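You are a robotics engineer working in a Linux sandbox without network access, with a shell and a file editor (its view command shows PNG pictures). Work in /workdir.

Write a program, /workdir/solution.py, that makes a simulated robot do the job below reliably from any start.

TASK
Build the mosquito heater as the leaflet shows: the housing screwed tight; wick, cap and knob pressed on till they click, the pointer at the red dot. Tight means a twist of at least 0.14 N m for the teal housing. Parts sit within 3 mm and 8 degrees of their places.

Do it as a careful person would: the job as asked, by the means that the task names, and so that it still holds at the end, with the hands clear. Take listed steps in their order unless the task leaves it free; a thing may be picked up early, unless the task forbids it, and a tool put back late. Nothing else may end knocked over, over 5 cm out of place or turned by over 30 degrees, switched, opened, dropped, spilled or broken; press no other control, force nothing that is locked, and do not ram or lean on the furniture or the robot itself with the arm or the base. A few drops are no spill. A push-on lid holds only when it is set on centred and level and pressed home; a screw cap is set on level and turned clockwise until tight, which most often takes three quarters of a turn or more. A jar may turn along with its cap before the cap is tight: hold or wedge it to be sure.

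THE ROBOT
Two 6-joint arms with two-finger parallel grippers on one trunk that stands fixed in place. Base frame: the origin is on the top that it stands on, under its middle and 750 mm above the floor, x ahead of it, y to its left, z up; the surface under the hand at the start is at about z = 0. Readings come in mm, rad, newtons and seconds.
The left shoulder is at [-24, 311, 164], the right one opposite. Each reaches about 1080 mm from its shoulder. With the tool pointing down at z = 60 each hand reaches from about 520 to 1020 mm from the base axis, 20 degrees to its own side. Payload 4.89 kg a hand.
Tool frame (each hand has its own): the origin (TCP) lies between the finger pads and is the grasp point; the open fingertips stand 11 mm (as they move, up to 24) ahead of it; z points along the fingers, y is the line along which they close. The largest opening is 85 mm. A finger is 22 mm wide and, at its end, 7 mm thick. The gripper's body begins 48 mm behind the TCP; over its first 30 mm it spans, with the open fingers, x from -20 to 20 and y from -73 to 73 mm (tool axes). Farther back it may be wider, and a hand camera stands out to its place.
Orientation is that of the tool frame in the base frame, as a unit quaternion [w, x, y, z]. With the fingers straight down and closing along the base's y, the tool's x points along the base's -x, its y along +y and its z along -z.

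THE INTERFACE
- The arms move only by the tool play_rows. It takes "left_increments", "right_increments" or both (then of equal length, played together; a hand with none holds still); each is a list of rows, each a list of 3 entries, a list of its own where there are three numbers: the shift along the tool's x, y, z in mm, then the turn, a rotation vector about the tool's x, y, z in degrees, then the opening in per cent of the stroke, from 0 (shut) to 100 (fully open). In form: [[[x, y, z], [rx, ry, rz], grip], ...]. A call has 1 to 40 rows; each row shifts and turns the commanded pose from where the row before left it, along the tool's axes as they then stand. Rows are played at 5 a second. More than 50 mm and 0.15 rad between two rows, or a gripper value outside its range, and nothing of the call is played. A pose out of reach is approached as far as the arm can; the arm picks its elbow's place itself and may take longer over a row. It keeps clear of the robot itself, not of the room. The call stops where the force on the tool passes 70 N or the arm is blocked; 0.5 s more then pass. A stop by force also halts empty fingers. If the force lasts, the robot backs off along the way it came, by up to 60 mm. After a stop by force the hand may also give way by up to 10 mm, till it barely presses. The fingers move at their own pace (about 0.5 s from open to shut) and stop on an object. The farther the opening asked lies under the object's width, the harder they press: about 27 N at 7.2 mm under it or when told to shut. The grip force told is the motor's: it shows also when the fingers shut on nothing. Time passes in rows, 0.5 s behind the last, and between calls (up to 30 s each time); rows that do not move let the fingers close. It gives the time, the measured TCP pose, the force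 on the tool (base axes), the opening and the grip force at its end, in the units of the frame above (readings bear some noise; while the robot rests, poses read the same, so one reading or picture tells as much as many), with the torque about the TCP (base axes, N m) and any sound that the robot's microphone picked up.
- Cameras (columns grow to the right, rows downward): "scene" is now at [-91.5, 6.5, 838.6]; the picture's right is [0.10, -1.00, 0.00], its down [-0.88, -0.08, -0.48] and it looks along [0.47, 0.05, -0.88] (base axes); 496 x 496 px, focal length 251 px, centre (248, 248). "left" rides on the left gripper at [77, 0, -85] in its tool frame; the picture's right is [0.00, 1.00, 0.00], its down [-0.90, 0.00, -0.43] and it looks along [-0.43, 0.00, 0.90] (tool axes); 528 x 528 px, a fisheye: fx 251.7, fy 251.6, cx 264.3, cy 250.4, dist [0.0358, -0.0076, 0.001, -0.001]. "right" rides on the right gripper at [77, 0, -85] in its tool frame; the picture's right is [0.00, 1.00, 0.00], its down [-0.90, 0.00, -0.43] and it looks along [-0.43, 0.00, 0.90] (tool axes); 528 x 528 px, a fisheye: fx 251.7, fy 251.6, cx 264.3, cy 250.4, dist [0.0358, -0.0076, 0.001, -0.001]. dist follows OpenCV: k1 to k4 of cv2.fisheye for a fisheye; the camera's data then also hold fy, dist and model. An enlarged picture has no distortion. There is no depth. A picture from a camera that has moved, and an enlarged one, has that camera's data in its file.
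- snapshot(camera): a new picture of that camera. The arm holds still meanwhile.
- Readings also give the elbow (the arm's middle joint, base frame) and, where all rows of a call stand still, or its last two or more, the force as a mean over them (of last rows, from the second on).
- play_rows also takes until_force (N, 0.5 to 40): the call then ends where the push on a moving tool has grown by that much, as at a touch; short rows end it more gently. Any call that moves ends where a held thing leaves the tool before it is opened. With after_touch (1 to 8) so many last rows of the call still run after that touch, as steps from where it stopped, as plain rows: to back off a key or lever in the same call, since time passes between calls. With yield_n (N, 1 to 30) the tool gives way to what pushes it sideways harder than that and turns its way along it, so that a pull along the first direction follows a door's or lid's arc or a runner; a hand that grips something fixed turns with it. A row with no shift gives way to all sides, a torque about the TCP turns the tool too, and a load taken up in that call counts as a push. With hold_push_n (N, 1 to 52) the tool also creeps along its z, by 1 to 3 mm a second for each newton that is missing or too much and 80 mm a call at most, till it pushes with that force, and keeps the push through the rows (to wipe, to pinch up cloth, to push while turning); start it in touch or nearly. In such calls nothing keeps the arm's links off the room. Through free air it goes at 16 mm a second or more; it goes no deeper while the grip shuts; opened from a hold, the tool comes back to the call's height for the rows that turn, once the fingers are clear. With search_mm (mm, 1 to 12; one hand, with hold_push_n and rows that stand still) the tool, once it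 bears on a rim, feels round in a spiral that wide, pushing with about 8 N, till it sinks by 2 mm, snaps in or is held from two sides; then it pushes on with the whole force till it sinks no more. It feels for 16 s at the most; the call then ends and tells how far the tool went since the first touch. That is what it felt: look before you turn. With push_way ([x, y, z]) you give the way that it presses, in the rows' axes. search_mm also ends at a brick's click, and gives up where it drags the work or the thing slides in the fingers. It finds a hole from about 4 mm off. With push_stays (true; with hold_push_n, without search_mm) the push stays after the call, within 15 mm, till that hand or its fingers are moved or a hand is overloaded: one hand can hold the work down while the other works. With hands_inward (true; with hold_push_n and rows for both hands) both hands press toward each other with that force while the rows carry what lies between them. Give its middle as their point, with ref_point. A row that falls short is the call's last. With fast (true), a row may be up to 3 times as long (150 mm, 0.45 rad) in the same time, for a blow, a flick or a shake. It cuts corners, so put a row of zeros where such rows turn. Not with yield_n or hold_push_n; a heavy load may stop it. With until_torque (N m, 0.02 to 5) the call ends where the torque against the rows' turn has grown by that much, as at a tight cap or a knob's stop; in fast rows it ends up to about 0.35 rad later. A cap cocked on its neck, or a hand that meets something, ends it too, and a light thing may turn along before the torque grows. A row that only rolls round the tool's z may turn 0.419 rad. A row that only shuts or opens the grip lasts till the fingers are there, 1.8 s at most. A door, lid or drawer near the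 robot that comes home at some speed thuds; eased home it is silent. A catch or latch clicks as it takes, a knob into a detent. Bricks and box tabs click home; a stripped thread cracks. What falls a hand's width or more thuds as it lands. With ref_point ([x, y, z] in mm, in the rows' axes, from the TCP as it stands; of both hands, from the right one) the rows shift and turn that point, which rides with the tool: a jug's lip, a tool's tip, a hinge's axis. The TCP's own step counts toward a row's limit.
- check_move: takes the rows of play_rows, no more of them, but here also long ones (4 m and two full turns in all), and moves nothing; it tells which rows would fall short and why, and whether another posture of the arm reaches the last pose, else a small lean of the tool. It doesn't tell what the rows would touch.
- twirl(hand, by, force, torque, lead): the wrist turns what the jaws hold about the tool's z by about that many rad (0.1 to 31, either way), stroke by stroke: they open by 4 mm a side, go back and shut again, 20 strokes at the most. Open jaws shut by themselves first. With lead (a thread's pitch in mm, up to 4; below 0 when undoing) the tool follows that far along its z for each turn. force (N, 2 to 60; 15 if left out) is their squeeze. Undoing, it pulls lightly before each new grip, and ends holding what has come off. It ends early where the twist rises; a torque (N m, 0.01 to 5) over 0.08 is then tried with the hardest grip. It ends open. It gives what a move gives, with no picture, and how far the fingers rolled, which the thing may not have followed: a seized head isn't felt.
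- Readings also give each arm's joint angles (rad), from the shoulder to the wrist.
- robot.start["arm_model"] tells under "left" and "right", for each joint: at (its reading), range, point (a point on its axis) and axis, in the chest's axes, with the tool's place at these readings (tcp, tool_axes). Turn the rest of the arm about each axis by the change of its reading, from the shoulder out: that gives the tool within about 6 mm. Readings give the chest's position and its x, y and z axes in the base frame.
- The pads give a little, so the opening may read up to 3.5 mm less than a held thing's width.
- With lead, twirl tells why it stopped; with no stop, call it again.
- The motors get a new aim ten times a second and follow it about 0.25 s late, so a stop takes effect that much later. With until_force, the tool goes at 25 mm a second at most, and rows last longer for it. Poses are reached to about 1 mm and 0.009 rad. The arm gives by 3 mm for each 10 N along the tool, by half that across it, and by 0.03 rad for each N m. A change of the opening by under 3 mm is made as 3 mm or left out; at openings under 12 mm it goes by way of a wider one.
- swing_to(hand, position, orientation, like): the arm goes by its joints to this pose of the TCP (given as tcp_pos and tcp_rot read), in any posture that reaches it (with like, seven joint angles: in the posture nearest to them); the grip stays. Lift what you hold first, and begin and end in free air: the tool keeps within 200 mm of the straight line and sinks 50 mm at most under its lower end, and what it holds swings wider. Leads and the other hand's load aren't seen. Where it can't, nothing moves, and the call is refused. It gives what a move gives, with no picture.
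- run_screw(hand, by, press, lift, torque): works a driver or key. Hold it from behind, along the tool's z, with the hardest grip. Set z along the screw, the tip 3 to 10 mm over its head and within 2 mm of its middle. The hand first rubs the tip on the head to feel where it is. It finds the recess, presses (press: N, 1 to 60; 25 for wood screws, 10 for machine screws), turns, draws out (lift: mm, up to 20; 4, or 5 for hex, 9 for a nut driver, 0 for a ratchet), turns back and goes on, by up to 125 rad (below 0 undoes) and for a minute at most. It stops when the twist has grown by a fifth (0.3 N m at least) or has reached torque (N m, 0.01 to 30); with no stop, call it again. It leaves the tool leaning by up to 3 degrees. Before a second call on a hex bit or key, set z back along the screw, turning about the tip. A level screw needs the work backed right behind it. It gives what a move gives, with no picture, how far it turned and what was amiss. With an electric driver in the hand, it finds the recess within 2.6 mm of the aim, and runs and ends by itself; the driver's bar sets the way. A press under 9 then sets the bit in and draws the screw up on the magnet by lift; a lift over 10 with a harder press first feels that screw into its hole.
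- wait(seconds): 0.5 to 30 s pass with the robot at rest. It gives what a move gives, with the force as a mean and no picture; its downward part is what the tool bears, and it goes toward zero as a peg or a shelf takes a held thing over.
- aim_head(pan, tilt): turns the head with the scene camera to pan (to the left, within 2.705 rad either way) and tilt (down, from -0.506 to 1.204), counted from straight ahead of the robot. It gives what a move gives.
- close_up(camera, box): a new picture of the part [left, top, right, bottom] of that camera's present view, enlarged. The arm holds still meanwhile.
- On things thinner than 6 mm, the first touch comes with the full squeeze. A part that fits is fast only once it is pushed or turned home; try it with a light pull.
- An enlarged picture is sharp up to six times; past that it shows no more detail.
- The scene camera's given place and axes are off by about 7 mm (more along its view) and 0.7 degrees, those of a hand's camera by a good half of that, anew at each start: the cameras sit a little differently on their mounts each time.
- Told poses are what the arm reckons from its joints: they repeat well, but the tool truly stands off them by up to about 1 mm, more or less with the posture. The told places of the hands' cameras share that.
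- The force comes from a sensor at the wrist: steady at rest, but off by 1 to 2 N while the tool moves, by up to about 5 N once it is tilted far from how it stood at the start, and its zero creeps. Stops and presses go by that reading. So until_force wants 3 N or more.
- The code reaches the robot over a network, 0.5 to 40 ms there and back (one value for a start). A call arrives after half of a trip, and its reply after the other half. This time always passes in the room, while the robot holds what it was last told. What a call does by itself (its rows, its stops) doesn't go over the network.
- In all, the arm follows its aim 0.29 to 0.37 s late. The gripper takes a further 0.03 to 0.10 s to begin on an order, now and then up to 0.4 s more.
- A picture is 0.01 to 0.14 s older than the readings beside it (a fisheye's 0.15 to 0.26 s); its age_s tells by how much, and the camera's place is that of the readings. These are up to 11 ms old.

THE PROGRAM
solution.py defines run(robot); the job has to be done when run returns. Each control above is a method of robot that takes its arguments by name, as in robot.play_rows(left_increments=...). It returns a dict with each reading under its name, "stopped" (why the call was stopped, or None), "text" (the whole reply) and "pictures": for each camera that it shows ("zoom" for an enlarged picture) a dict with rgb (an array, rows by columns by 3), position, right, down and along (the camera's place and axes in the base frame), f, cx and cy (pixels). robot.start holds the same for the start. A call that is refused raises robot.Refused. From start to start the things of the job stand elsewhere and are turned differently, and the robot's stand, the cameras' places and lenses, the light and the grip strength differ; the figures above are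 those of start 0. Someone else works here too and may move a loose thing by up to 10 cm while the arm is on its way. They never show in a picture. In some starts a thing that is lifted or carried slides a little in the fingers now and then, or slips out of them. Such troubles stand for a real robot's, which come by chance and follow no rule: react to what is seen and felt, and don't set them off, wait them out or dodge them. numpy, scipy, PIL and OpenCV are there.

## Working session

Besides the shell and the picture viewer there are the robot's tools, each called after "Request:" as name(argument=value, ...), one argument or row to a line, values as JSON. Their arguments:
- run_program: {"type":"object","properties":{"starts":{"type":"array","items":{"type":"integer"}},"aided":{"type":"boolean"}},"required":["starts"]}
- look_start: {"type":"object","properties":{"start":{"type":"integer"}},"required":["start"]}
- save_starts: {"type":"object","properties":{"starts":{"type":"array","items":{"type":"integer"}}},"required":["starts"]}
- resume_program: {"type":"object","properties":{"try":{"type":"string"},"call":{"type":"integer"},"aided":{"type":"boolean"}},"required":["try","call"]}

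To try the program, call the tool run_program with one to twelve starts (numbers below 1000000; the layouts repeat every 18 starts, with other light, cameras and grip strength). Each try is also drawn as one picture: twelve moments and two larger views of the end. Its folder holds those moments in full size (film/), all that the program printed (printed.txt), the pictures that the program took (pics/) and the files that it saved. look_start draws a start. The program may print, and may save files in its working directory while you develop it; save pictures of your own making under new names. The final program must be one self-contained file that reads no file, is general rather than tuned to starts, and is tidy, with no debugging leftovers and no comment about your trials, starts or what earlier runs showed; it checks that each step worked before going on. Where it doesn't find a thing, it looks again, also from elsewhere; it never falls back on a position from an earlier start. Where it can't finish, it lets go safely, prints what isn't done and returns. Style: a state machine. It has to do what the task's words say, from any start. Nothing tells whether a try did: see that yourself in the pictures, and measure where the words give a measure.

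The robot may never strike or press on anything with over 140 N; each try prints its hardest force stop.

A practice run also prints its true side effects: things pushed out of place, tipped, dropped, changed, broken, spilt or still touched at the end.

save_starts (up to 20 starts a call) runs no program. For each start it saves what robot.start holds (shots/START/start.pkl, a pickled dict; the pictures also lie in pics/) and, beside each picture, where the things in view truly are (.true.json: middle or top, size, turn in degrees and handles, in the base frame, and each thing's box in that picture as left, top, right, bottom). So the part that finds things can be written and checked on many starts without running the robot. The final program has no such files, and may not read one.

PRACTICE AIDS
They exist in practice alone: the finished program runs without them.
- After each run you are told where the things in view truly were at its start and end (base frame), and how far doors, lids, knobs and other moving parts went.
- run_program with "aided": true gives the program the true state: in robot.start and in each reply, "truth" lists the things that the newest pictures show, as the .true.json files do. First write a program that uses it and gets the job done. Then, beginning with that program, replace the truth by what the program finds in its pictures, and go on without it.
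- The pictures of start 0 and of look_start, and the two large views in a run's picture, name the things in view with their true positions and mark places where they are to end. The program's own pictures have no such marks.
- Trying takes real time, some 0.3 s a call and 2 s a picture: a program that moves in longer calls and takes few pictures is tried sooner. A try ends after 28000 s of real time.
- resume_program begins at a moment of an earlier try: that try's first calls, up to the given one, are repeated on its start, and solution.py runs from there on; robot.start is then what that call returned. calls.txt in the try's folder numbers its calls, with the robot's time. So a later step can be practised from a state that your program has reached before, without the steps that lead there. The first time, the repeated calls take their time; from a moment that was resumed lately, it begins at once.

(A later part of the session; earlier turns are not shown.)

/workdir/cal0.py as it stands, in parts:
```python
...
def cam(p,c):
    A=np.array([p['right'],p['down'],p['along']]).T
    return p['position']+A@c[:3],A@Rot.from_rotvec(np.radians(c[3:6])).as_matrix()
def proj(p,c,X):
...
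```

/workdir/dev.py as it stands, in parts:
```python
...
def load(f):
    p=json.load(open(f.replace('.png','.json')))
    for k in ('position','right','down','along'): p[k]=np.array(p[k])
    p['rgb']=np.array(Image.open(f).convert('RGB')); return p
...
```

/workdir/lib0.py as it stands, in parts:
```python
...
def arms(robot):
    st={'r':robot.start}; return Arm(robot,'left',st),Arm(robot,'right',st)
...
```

```bash
mkdir -p /workdir/src; cd /workdir; cat > src/a_model.py <<'E'
"""Builds the mosquito heater in the leaflet's order with two arms.

Things are found by fitting their outlines to pictures of the hand cameras,
which are first calibrated on the heater's foot. A state machine then takes
each part through: find, pick, carry, insert, fasten, inspect.
Lengths are in mm, angles in degrees, poses are 4 x 4 matrices in the base frame.
"""
import itertools
from dataclasses import dataclass, field

import cv2
import numpy as np
from scipy.optimize import least_squares
from scipy.spatial.transform import Rotation

X, Y, Z = np.eye(3)


class Setback(Exception):
    """A step did not work out; the state machine decides how to go on."""


# ---------------------------------------------------------------- geometry

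def pose(place=(0, 0, 0), turn=np.eye(3)):
    """Pose(s) from place(s) and rotation matrix or matrices."""
    place = np.asarray(place, float)
    out = np.zeros(np.broadcast_shapes(place.shape[:-1], turn.shape[:-2]) + (4, 4))
    out[..., :3, :3], out[..., :3, 3], out[..., 3, 3] = turn, place, 1
    return out


def about(axis, degrees):
    return Rotation.from_rotvec(np.multiply.outer(np.radians(degrees), axis)).as_matrix()


def shifted(frame, by):
    return pose(by) @ frame


def to_world(frame, points):
    return points @ np.swapaxes(frame[..., :3, :3], -1, -2) + frame[..., None, :3, 3]


def to_local(frame, points):
    return (points - frame[:3, 3]) @ frame[:3, :3]


def on_axis(frame, height):
    return frame[..., :3, 3] + height * frame[..., :3, 2]


def unit(vectors):
    return vectors / (np.linalg.norm(vectors, axis=-1, keepdims=True) + 1e-12)


def heading(vector):
    return float(np.degrees(np.arctan2(vector[1], vector[0])))


def lean(frame):
    """Angle between a frame's z and the vertical."""
    return float(np.degrees(np.arccos(np.clip(frame[2, 2], -1, 1))))


def wrapped(degrees):
    return (degrees + 180) % 360 - 180


def grid(*axes):
    return np.stack(np.meshgrid(*axes, indexing="ij"), -1).reshape(-1, len(axes))


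# ------------------------------------------------------- the things' shapes

def line_marks(start, end, count):
    """Edge samples (point, tangent) along a straight line."""
    start, end = np.array(start, float), np.array(end, float)
    return [(start + (end - start) * (i + 0.5) / count, unit(end - start)) for i in range(count)]


def circle_marks(middle, radius, count):
    turns = about(Z, np.arange(count) * 360 / count)
    return [(np.add(middle, radius * t[:, 0]), t[:, 1]) for t in turns]


def square_marks(half, height, count):
    return [mark for t in about(Z, [0, 90, 180, 270])
            for mark in line_marks(t @ (half, -half, height), t @ (half, half, height), count)]


@dataclass
class Shape:
    """A thing in its own frame: z along its axis, from its underside."""
    colour: str
    tubes: list = field(default_factory=list)   # (inner radius, outer radius, from z, to z)
    rims: list = field(default_factory=list)    # circular edges (radius, z)
    marks: list = field(default_factory=list)   # other edges (point, tangent)

    @property
    def radius(self):
        return max(tube[1] for tube in self.tubes)

    @property
    def height(self):
        return max(tube[3] for tube in self.tubes)

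    @property
    def reach(self):
        """Radius of the ball around its middle that holds it."""
        return float(np.hypot(self.radius, self.height / 2))

    def stacked(self, other, z):
        """This shape with another on its axis at height z."""
        return Shape(self.colour,
                     self.tubes + [(a, b, z + low, z + high) for a, b, low, high in other.tubes],
                     self.rims + [(r, z + h) for r, h in other.rims], self.marks)


# The foot's frame has its origin under the collar and its x toward the dial.
DECK = 24.0
SHAFT = np.array([74.0, 0.0, DECK])
RED_DOT = SHAFT - 20 * Y
FOOT_MIDDLE = np.array([34.0, 0.0, DECK / 2])
FOOT_HALF = np.array([68.0, 30.0, DECK / 2])
FOOT = Shape(
    "white", tubes=[(20.8, 24.3, DECK, 36)],
    rims=[(20.8, 35.8), (21.6, 37), (23.6, 37), (24.3, 36)],
    marks=circle_marks(RED_DOT, 3, 16) + circle_marks(SHAFT + 9 * Z, 3, 12)
    + [mark for t in about(Z, [20, 70, 120, 170, 220]) for side in (-0.6, 0.6)
       for mark in line_marks(SHAFT + t @ (17.3, side, 0), SHAFT + t @ (20.7, side, 0), 3)])

TRAY_HALF, TRAY_FLOOR, TRAY_RIM = 85.0, 5.0, 11.0
TRAY = Shape("grey", marks=square_marks(TRAY_HALF, TRAY_RIM, 12)
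             + square_marks(TRAY_HALF - 4, TRAY_RIM, 6))
HOLDER_RADIUS, HOLDER_TOP, HOLDER_FLOOR = 14.0, 54.0, 8.0


@dataclass
class Part:
    name: str
    shape: Shape
    width: float        # where it is gripped
    tips: float         # height on the part that the fingertips reach down to
    entry: float        # height of its underside over the table where it starts to engage
    seat: float         # the same when it is home
    fastening: str = ""
    reversible: bool = False


PARTS = [
    Part("refill", Shape("yellow", [(0, 20.2, 0, 38), (0, 15, 38, 44), (4.1, 9, 46, 56)],
                         [(20.1, 0.5), (20.2, 17), (20.2, 29), (9, 46), (9, 56), (5.1, 56), (4.1, 55)]),
         width=40.4, tips=18, entry=37, seat=24),
    Part("wick", Shape("dark", [(0, 3.5, 0, 46), (0, 7.5, 46, 55), (0, 3.5, 55, 79)],
                       [(3.4, 0.8), (7.5, 46), (7.3, 54.7), (3.5, 55), (3.5, 79), (2.5, 80)]),
         width=7, tips=57, entry=80, seat=34, fastening="press"),
    Part("housing", Shape("teal", [(25, 29, 0, 70.5), (4.35, 25.3, 70.5, 73.5)],
                          [(29, 0), (25.5, 0), (29, 70.5), (25.3, 70.5), (25.3, 73.5), (24.3, 74.5),
                           (5.35, 74.5), (4.35, 73.5)]),
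         width=58, tips=46, entry=44, seat=24.5, fastening="screw"),
    Part("ring", Shape("clay", [(4.3, 11, 1, 15)],
                       [(11, 1), (10, 0), (5.3, 0), (4.3, 1), (11, 15), (10, 16), (5.3, 16), (4.3, 15)]),
         width=22, tips=3.5, entry=114, seat=99, reversible=True),
    Part("shield", Shape("grey", [(11.8, 15, 0.5, 17.5)],
                         [(14.8, 0.5), (12, 0.5), (14.7, 17.7), (12.1, 17.6)]),
         width=30, tips=3.5, entry=115, seat=99, reversible=True),
    Part("cap", Shape("white", [(25.5, 29, 0, 24), (8, 27.5, 24, 27.4)],
                      [(29, 0), (26, 0), (27.5, 27.4), (8, 30)]),
         width=58, tips=6, entry=99, seat=95, fastening="press"),
    Part("knob", Shape("dark", [(0, 14, 0, 12), (0, 13.1, 12, 15.8)], [(13.9, 0), (13.1, 15.8)]),
         width=28, tips=3.5, entry=34, seat=25, fastening="press"),
]
REFILL, WICK, HOUSING, RING, SHIELD, CAP, KNOB = PARTS


E
cat > src/b_vision.py <<'E'
# ------------------------------------------------------------------ vision

class View:
    """An enlarged picture of a hand camera, with the camera's mounting error taken out."""

    def __init__(self, picture, mount):
        axes = np.column_stack([picture[k] for k in ("right", "down", "along")])
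        self.told = pose(picture["position"], Rotation.from_matrix(axes).as_matrix())
        self.mount = mount
        self.focal = picture["f"]
        self.centre = np.array([picture["cx"], picture["cy"]]) - 0.5
        self.rgb = np.asarray(picture["rgb"], np.float32)
        self.tone = np.sqrt(self.rgb + 4)
        self.free = np.ones(self.rgb.shape[:2], np.float32)
        self._edges, self._colours = {}, {}

    @property
    def camera(self):
        return self.told @ self.mount

    @property
    def eye(self):
        return self.camera[:3, 3]

    def project(self, points):
        local = to_local(self.camera, points)
        return self.centre + self.focal * local[..., :2] / np.maximum(local[..., 2:], 1)

    def scale(self, point):
        """Pixels per mm at a point."""
        return self.focal / max(to_local(self.camera, point)[2], 30)

    def block(self, points):
        """Leave out what the convex hull of these points covers."""
        hull = cv2.convexHull(np.clip(self.project(points), -5000, 5000).astype(np.int32))
        cv2.fillConvexPoly(self.free, hull, 0)

    @staticmethod
    def sample(image, pixels):
        flat = pixels.reshape(-1, 2).astype(np.float32)
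        rows = np.resize(flat, (len(flat) // 4096 + 1, min(len(flat), 4096), 2))
        values = cv2.remap(image, rows, None, cv2.INTER_LINEAR).reshape((-1,) + image.shape[2:])
        return values[:len(flat)].reshape(pixels.shape[:-1] + image.shape[2:])

    def edges(self, blur):
        """Saturating edge strength, as a vector at twice the gradient's angle."""
        level = max(round(2 * np.log2(blur)), 0)
        if level not in self._edges:
            sigma = 2 ** (level / 2)
            smooth = cv2.GaussianBlur(self.tone, (0, 0), sigma) * sigma / 8
            gx, gy = cv2.Sobel(smooth, -1, 1, 0), cv2.Sobel(smooth, -1, 0, 1)
            xx, yy, xy = (gx * gx).sum(2), (gy * gy).sum(2), (gx * gy).sum(2)
            size = np.sqrt(xx + yy + 1e-9)
            self._edges[level] = np.dstack([xx - yy, 2 * xy]) / (size * (size + 0.35))[..., None]
        return self._edges[level]

    def colour(self, name):
        """Mask of a colour class; the tests are loose, for the light varies."""
        if not self._colours:
            smooth = cv2.GaussianBlur(self.rgb, (0, 0), 1) + 3
            r, g, b = np.moveaxis(smooth, 2, 0)
            grey = smooth.max(2) < 1.45 * smooth.min(2)
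            masks = {
                "yellow": (b < 0.36 * g) & (r > 0.95 * g) & (r < 1.7 * g),
                "teal": (g > 1.35 * r) & (b > 1.25 * r),
                "clay": (r > 1.5 * g) & (b > 0.45 * g),
                "red": (r > 1.7 * g) & (b > 0.7 * g),
                "grey": grey,
                "white": grey & (g > 0.75 * np.median(g)),
                "dark": grey & (g < 1.1 * np.median(g)),
            }
            self._colours = {key: mask.astype(np.float32) for key, mask in masks.items()}
        return self._colours[name]

    def shows(self, name, points):
        return self.sample(self.colour(name), self.project(points))


def hidden_by(tubes, points, eye):
    """Which points lie behind the tubes as seen from eye, all in the tubes' frame."""
    way = eye - points
    rise = np.where(np.abs(way[..., 2]) < 1e-6, 1e-6, way[..., 2])
    a = (way[..., :2] ** 2).sum(-1) + 1e-9
    b = (way[..., :2] * points[..., :2]).sum(-1)
    c = (points[..., :2] ** 2).sum(-1)
    hidden = np.zeros(a.shape, bool)
    for inner, outer, low, high in tubes:
        t0, t1 = (low + 0.1 - points[..., 2]) / rise, (high - 0.1 - points[..., 2]) / rise
        t0, t1 = np.maximum(np.minimum(t0, t1), 0), np.minimum(np.maximum(t0, t1), 1)
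        near, first, last = (c + t * (2 * b + a * t) for t in (np.clip(-b / a, t0, t1), t0, t1))
        hidden |= (t1 > t0) & (near < (outer - 0.2) ** 2) & (np.maximum(first, last) > (inner + 0.2) ** 2)
    return hidden


def outline(shape, poses, eye, density=1.0):
    """Edge points, tangents and their visibility for each pose of a shape."""
    marks = list(shape.marks)
    for radius, z in shape.rims:
        marks += circle_marks((0, 0, z), radius, int(density * (10 + 0.8 * radius)))
    marks = np.broadcast_to(np.array(marks, np.float32), (len(poses), len(marks), 2, 3))
    points, tangents = [marks[:, :, 0]], [marks[:, :, 1]]
    eyes = np.einsum("ni,nij->nj", eye - poses[:, :3, 3], poses[:, :3, :3]).astype(np.float32)
    bearing, distance = np.arctan2(eyes[:, 1], eyes[:, 0]), np.hypot(eyes[:, 0], eyes[:, 1])
    for (_, radius, low, high), side in itertools.product(shape.tubes, (-1, 1)):
        angle = (bearing + side * np.arccos(radius / np.maximum(distance, radius)))[:, None]
        z = np.linspace(low, high, int(density * (high - low) / 5) + 2, dtype=np.float32)[1:-1]
        flank = np.stack(np.broadcast_arrays(radius * np.cos(angle), radius * np.sin(angle), z), -1)
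        points.append(flank)
        tangents.append(np.broadcast_to(Z, flank.shape))
    points, tangents = np.concatenate(points, 1), np.concatenate(tangents, 1)
    visible = ~hidden_by(shape.tubes, points, eyes[:, None])
    return points, tangents, visible


def drawn(view, poses, points, tangents):
    """Pixels and edge normals of outline points."""
    pixels = view.project(to_world(poses, points))
    along = unit(view.project(to_world(poses, points + 0.1 * tangents)) - pixels)
    return pixels, along[..., ::-1] * (1, -1)


def likeness(view, shape, poses, blur):
    """How well the picture's edges, blurred by so many pixels, follow the outline at each pose."""
    scores = []
    for batch in np.array_split(poses, len(poses) // 1500 + 1):
        points, tangents, visible = outline(shape, batch, view.eye)
        pixels, normals = drawn(view, batch, points, tangents)
        seen = visible * view.sample(view.free, pixels)
        edge = view.sample(view.edges(blur), pixels)
        nx, ny = normals[..., 0], normals[..., 1]
        match = edge[..., 0] * (nx * nx - ny * ny) + edge[..., 1] * 2 * nx * ny
        scores.append((match * seen).sum(1) / (0.7 * seen.sum(1) + 0.3 * visible.sum(1) + 1))
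    return np.concatenate(scores)


def colour_share(view, shape, poses):
    """Share of a round shape's surface that shows its colour, for each pose."""
    points = np.array([((inner + 3 * outer) / 4 * np.cos(a), (inner + 3 * outer) / 4 * np.sin(a), z)
                       for inner, outer, low, high in shape.tubes
                       for z in (0.7 * low + 0.3 * high, high - 1) for a in np.arange(5) * 0.4 * np.pi])
    return view.shows(shape.colour, to_world(poses, points)).mean(1)


@dataclass
class Freedom:
    """The ways in which a pose may vary, each counted in mm."""
    shifts: tuple
    turns: tuple = ()
    pivot: tuple = (0, 0, 0)    # in the thing's frame
    lever: float = 30.0         # turns count as the travel at this distance

    def __len__(self):
        return len(self.shifts) + len(self.turns)

    def vary(self, frame, amounts):
        amounts, count = np.atleast_2d(amounts), len(self.shifts)
        turn = Rotation.from_rotvec(
            amounts[:, count:] @ np.reshape(self.turns, (-1, 3)) / self.lever).as_matrix() @ frame[:3, :3]
        pivot = frame[:3, :3] @ self.pivot + frame[:3, 3]
        return pose(pivot + amounts[:, :count] @ np.array(self.shifts) - turn @ self.pivot, turn)

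    def around(self, frame, spans, step):
        return self.vary(frame, grid(*(step * np.arange(-(s // step), s // step + 1) for s in spans)))


@dataclass
class Fit:
    """A pose found in a picture, with the edge points that bear it out."""
    frame: np.ndarray
    score: float = 0.0      # likeness at the finest scale
    support: float = 0.0    # share of the outline that lies on an edge
    points: np.ndarray = None
    pixels: np.ndarray = None
    normals: np.ndarray = None

    def misses(self, view, frame):
        """Distance in pixels of each edge point from its outline at this pose."""
        return ((view.project(to_world(frame, self.points)) - self.pixels) * self.normals).sum(-1)


def nearest_edges(view, shape, frame, window):
    """Pair the outline with the edges within a window (pixels) of it."""
    points, tangents, visible = (v[0] for v in outline(shape, frame[None], view.eye, 2.0))
    pixels, normals = drawn(view, frame, points, tangents)
    seen = visible & (view.sample(view.free, pixels) > 0.9)
    points, pixels, normals = points[seen], pixels[seen], normals[seen]
    if len(points) < 12:
        return Fit(frame, 0, 0, points, pixels, normals)
    offsets = 0.5 * np.arange(-int(2 * window) - 3, int(2 * window) + 4)
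    across = pixels[:, None] + offsets[:, None] * normals[:, None]
    sideways = (normals[:, ::-1] * (1, -1))[:, None]
    smooth = cv2.GaussianBlur(view.tone, (0, 0), 0.8)
    profile = np.mean([view.sample(smooth, across + s * sideways) for s in (-2, -1, 0, 1, 2)], 0)
    slope = np.linalg.norm(profile[:, 2:] - profile[:, :-2], axis=-1)
    before, here, after, offsets = slope[:, :-2], slope[:, 1:-1], slope[:, 2:], offsets[2:-2]
    peaks = (here >= before) & (here > after) & (here > 0.12)
    best = np.arange(len(here)), (peaks * np.sqrt(here) * np.exp(-(offsets / window) ** 2)).argmax(1)
    bend = np.minimum(before[best] - 2 * here[best] + after[best], -1e-6)
    offset = offsets[best[1]] + 0.25 * (before[best] - after[best]) / bend
    found = peaks[best]
    return Fit(frame, 0, found.sum() / max(seen.sum(), 0.3 * visible.sum()), points[found],
               (pixels + offset[:, None] * normals)[found], normals[found])


def polish(view, shape, frame, freedom):
    """Draw a nearly right pose onto the picture's edges."""
    scale = view.scale(frame[:3, 3])
    for window in (0.7, 0.5, 0.35, 0.35):
        fit = nearest_edges(view, shape, frame, max(window * scale, 1.2))
        if len(fit.points) < 12:
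            return Fit(frame)
        miss = fit.misses(view, frame) / scale
        slopes = (fit.misses(view, freedom.vary(frame, 0.01 * np.eye(len(freedom)))) / scale - miss) / 0.01
        weighted = slopes / (1 + (miss / max(0.15, 0.5 / scale)) ** 2)
        step = np.linalg.solve(weighted @ slopes.T + 0.02 * np.eye(len(freedom)), -weighted @ miss)
        frame = freedom.vary(frame, step)[0]
    fit.frame, fit.score = frame, float(likeness(view, shape, frame[None], 0.25 * scale)[0])
    return fit


def best_fit(view, shape, poses, freedom, step, keep=8):
    """Search coarse to fine, from poses that lie about one step apart."""
    if not len(poses):
        return Fit(pose())
    scale = view.scale(poses[:, :3, 3].mean(0))
    neighbours = grid(*[(-1, 0, 1)] * len(freedom))
    while True:
        scores = likeness(view, shape, poses, 0.5 * step * scale)
        ranked = poses[np.argsort(-scores)[:50 * keep]]
        if step * scale < 0.8 or step < 0.3:
            return max((polish(view, shape, frame, freedom) for frame in ranked[:2]), key=lambda f: f.score)
        kept = []
        while len(ranked) and len(kept) < keep:
            kept.append(ranked[0])
            gap = np.abs((ranked - ranked[0]) * (freedom.lever, freedom.lever, freedom.lever, 1))
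            ranked = ranked[gap.max((1, 2)) > 0.9 * step]
        step *= 0.6
        poses = np.concatenate([freedom.vary(frame, step * neighbours) for frame in kept])


WORK_AREA = grid(np.arange(-80, 216, 2.0), np.arange(-350, 351, 2.0), [0.0])
FOOT_FREEDOM = Freedom((X, Y, Z), (Z,), tuple(FOOT_MIDDLE), 40)


def find_foot(view, shape, heights=(0,)):
    """Look for the foot anywhere, starting from its red dot."""
    poses = []
    for z in heights:
        dots = WORK_AREA + (DECK + z) * Z
        dots = dots[view.shows("red", dots) > 0.5]
        for dot in dots:
            if view.shows("grey", dot + about(Z, np.arange(0, 360, 45)) @ (6 * X)).mean() > 0.6:
                turns = about(Z, np.arange(0, 360, 2))
                poses.extend(pose(dot - turns @ RED_DOT, turns))
    return best_fit(view, shape, np.array(poses), FOOT_FREEDOM, 2)


def find_tray(view, side):
    places = grid(np.arange(-30, 181, 4.0), side * np.arange(110, 301, 4.0), [0.0])
    floor = grid([-50, 0, 50], [-50, 0, 50], [TRAY_FLOOR])
    places = places[view.shows("grey", places[:, None] + floor).mean(1) > 0.5]
    poses = pose(places[:, None], about(Z, np.arange(-45, 45, 3))).reshape(-1, 4, 4)
    return best_fit(view, TRAY, poses, Freedom((X, Y), (Z,), lever=TRAY_HALF), 4)


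def pointer_of(view, knob):
    """The knob's pose turned so that its x lies along the white pointer, or None."""
    angles = np.arange(0, 360, 1.0)
    spokes = to_world(knob @ pose(turn=about(Z, angles)), grid(np.arange(6, 11.5), [0], [16]))
    light = view.sample(view.rgb, view.project(spokes)).mean((1, 2))
    if light.max() < 1.4 * np.median(light):
        return None
    offsets = wrapped(angles - angles[light.argmax()])
    weight = np.maximum(light - (light.max() + np.median(light)) / 2, 0) * (np.abs(offsets) < 30)
    return knob @ pose(turn=about(Z, angles[light.argmax()] + np.average(offsets, weights=weight)))


E
cat > vt.py <<'E'
import pickle,time,sys
exec(open('src/a_model.py').read()+open('src/b_vision.py').read())
from PIL import Image
np.set_printoptions(precision=2,suppress=True,linewidth=160)
E
python3 - <<'E'
exec(open('vt.py').read())
D=pickle.load(open('v15.pkl','rb'));CAL=pickle.load(open('cal15.pkl','rb'))
M={h:pose(CAL[h][0][:3]+[0,-.43,.9],Rotation.from_rotvec(np.radians(CAL[h][0][3:])).as_matrix()) for h in CAL}
for d in D:
    if d[1]=='foot':
        t=time.time();f=find_foot(View(d[5],pose()),FOOT,range(-24,25,8));g=find_foot(View(d[5],M[d[0]]),FOOT)
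        print(d[0],f.frame[:3,3],'%.2f %.2f'%(f.score,f.support),g.frame[:3,3],'%.2f %.2f %.2f %.1fs'%(heading(g.frame[:3,0]),g.score,g.support,time.time()-t))
    if d[1]=='over':
        v=View(d[5],M[d[0]]);t=time.time();f=find_tray(v,np.sign(d[2][1]));print('tray',f.frame[:3,3],'%.1f %.2f %.2f %.1fs'%(heading(f.frame[:3,0]),f.score,f.support,time.time()-t))
        for p in PARTS:
            t=time.time();P=pose(WORK_AREA+(8 if p is WICK else 5)*Z);P=P[colour_share(v,p.shape,P)>.55]
            f=best_fit(v,p.shape,P,Freedom((X,Y)),2);print('  ',p.name,len(P),f.frame[:2,3],d[6][p.name]['centre'][:2],'%.2f %.2f %.1fs'%(f.score,f.support,time.time()-t))
for p in PARTS:
    for d in D:
        if d[1]==p.name:
            v=View(d[5],M[d[0]]);F=Freedom((X,Y,Z));T=d[6][p.name];c=np.r_[T['centre'][:2],T['foot_top_z'][0]]
            f=best_fit(v,p.shape,F.around(pose(c+[1.3,-2.2,.4]),(6,6,2),1.5),F,1.5);print(p.name,f.frame[:3,3]-c,'%.2f %.2f %.2f'%(f.score,f.support,colour_share(v,p.shape,f.frame[None])[0]),end=' | ')
    print()
E
```

```text
right [132.56  16.46 -12.19] 0.73 0.98 [142.62  12.18   0.39] -91.26 0.73 0.98 1.1s
right [132.64  16.93 -12.24] 0.73 0.98 [142.76  12.42   0.31] -91.27 0.73 0.98 1.0s
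right [132.39  16.92 -12.22] 0.68 0.95 [142.64  12.32   0.32] -91.21 0.68 0.95 1.0s
right [146.98  22.47 -12.13] 0.69 0.96 [142.48  12.29   0.38] -91.21 0.69 0.95 1.1s
right [152.26   7.88 -12.15] 0.72 0.98 [142.02  12.44   0.43] -91.11 0.72 0.97 1.0s
right [141.72   1.46 -12.24] 0.68 0.99 [142.39  12.6    0.62] -91.16 0.68 0.99 1.2s
right [152.3    7.87 -12.29] 0.73 0.96 [142.15  12.16   0.39] -91.11 0.73 0.95 1.2s
tray [ 47.46 189.92   0.  ] -6.2 0.60 0.94 0.7s
   refill 62 [ 10.36 228.99] [12.0, 227.0] 0.39 0.75 0.3s
   wick 11266 [  2.58 153.85] [4.0, 153.0] 0.32 0.78 0.6s
   housing 412 [ 84.06 205.92] [85.0, 204.0] 0.65 0.95 0.2s
   ring 0 [0. 0.] [13.0, -197.0] 0.00 0.00 0.0s
   shield 13857 [141.07   6.49] [18.0, -272.0] 0.31 0.68 0.4s
   cap 4887 [143.82  16.64] [89.0, -203.0] 0.43 0.64 0.2s
   knob 7936 [ 32.52 149.88] [93.0, -278.0] 0.34 0.61 0.2s
tray [ 51.14 188.17   0.  ] -6.5 0.62 0.90 0.8s
   refill 46 [ 11.44 227.89] [12.0, 227.0] 0.56 0.91 0.3s
   wick 6766 [  3.42 153.11] [4.0, 153.0] 0.36 0.94 0.5s
   housing 272 [ 84.8  204.68] [85.0, 204.0] 0.57 0.89 0.2s
   ring 0 [0. 0.] [13.0, -197.0] 0.00 0.00 0.1s
   shield 10876 [143.47   6.66] [18.0, -272.0] 0.33 0.51 0.4s
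   cap 6184 [137.26  13.03] [89.0, -203.0] 0.41 0.62 0.4s
   knob 5194 [ -9.64 158.56] [93.0, -278.0] 0.40 0.79 0.2s
left [145.    11.1    0.66] 0.72 0.96 [143.55  10.41   0.26] -91.11 0.72 0.96 1.2s
left [145.22  11.24   0.77] 0.73 0.99 [143.7   10.37   0.31] -91.10 0.73 0.99 1.5s
left [145.28  11.41   0.8 ] 0.70 0.95 [143.74  10.42   0.4 ] -91.07 0.70 0.95 1.3s
left [142.86  12.29   0.86] 0.69 0.97 [143.78  10.81   0.36] -91.15 0.69 0.96 1.6s
left [141.82   9.59   0.69] 0.72 0.98 [143.22  10.47   0.27] -90.91 0.72 0.98 1.4s
left [143.95   8.52   0.59] 0.71 0.96 [143.59  10.2    0.11] -91.06 0.72 0.97 1.5s
left [141.91   9.63   0.62] 0.73 0.97 [143.24  10.34   0.23] -90.94 0.73 0.97 1.4s
tray [  59.48 -238.16    0.  ] 3.4 0.63 0.92 1.2s
   refill 0 [0. 0.] [12.0, 227.0] 0.00 0.00 0.3s
   wick 11284 [  18.56 -348.69] [4.0, 153.0] 0.23 0.58 0.7s
   housing 0 [0. 0.] [85.0, 204.0] 0.00 0.00 0.2s
   ring 36 [  13.24 -200.6 ] [13.0, -197.0] 0.68 0.99 0.2s
   shield 14231 [  17.53 -275.44] [18.0, -272.0] 0.53 0.94 0.6s
   cap 6465 [  89.15 -206.28] [89.0, -203.0] 0.70 0.86 0.5s
   knob 8519 [  93.39 -281.56] [93.0, -278.0] 0.74 1.00 0.4s
tray [  54.8  -236.55    0.  ] 3.4 0.69 1.00 1.0s
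   refill 0 [0. 0.] [12.0, 227.0] 0.00 0.00 0.3s
   wick 11718 [-60.97 -43.04] [4.0, 153.0] 0.29 0.69 0.7s
   housing 0 [0. 0.] [85.0, 204.0] 0.00 0.00 0.1s
   ring 18 [  12.38 -199.1 ] [13.0, -197.0] 0.69 1.00 0.1s
   shield 15180 [  94.32 -279.39] [18.0, -272.0] 0.47 0.73 0.6s
   cap 6775 [  88.21 -204.68] [89.0, -203.0] 0.82 0.99 0.5s
   knob 9960 [  92.53 -279.98] [93.0, -278.0] 0.71 1.00 0.4s
refill [0.2  0.25 0.3 ] 0.44 0.75 0.54 | refill [0.14 0.13 0.34] 0.54 0.91 0.81 | refill [-0.12  0.4   0.49] 0.60 0.97 0.97 | refill [-0.23  0.47  0.44] 0.61 0.93 0.70 | refill [-0.02  0.35  0.24] 0.61 0.94 0.85 | 
wick [-0.79 -0.69 -0.38] 0.25 0.65 0.70 | wick [-0.21 -0.51 -0.09] 0.39 0.76 1.00 | wick [-0.32 -0.23  0.78] 0.38 0.77 1.00 | wick [-0.4  -0.14  0.47] 0.47 0.79 1.00 | wick [-0.12 -0.23  0.39] 0.40 0.75 1.00 | 
housing [0.29 0.11 0.3 ] 0.58 0.96 0.98 | housing [ 0.24 -0.05  0.37] 0.53 0.98 1.00 | housing [-0.03  0.26  0.47] 0.60 0.92 1.00 | housing [-0.17  0.42  0.39] 0.66 0.93 1.00 | housing [0.1  0.23 0.4 ] 0.54 0.90 0.90 | 
ring [ 1.82 -1.91  1.04] 0.72 0.96 0.80 | ring [ 2.75 -2.26  1.1 ] 0.63 0.88 0.80 | ring [ 1.74 -1.22  1.29] 0.62 0.96 0.84 | ring [ 0.87 -1.83  0.35] 0.63 0.98 0.90 | ring [ 0.74 -1.78  0.32] 0.68 0.94 0.80 | 
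shield [ 1.02 -1.5   0.58] 0.58 0.93 1.00 | shield [ 0.14 -2.14 -0.79] 0.56 0.86 1.00 | shield [ 0.7  -2.66 -0.89] 0.50 0.94 1.00 | shield [ 0.56 -2.   -1.07] 0.56 0.95 1.00 | shield [-0.13 -1.36  0.82] 0.50 0.83 1.00 | 
cap [ 0.98 -1.42  0.49] 0.76 0.99 1.00 | cap [ 1.21 -1.74  0.39] 0.69 0.99 0.88 | cap [ 1.04 -1.2   0.35] 0.67 0.94 0.99 | cap [ 0.41 -1.34  0.31] 0.72 0.99 0.87 | cap [ 0.38 -1.29  0.26] 0.73 0.99 0.80 | 
knob [ 1.13 -1.68 -0.47] 0.64 0.99 1.00 | knob [ 0.24 -2.12 -1.31] 0.51 0.79 1.00 | knob [ 1.65 -2.11 -0.58] 0.68 0.93 1.00 | knob [ 1.89 -1.89 -0.95] 0.47 0.73 1.00 | knob [ 2.15 -1.79 -0.8 ] 0.69 0.89 0.93 | 
```

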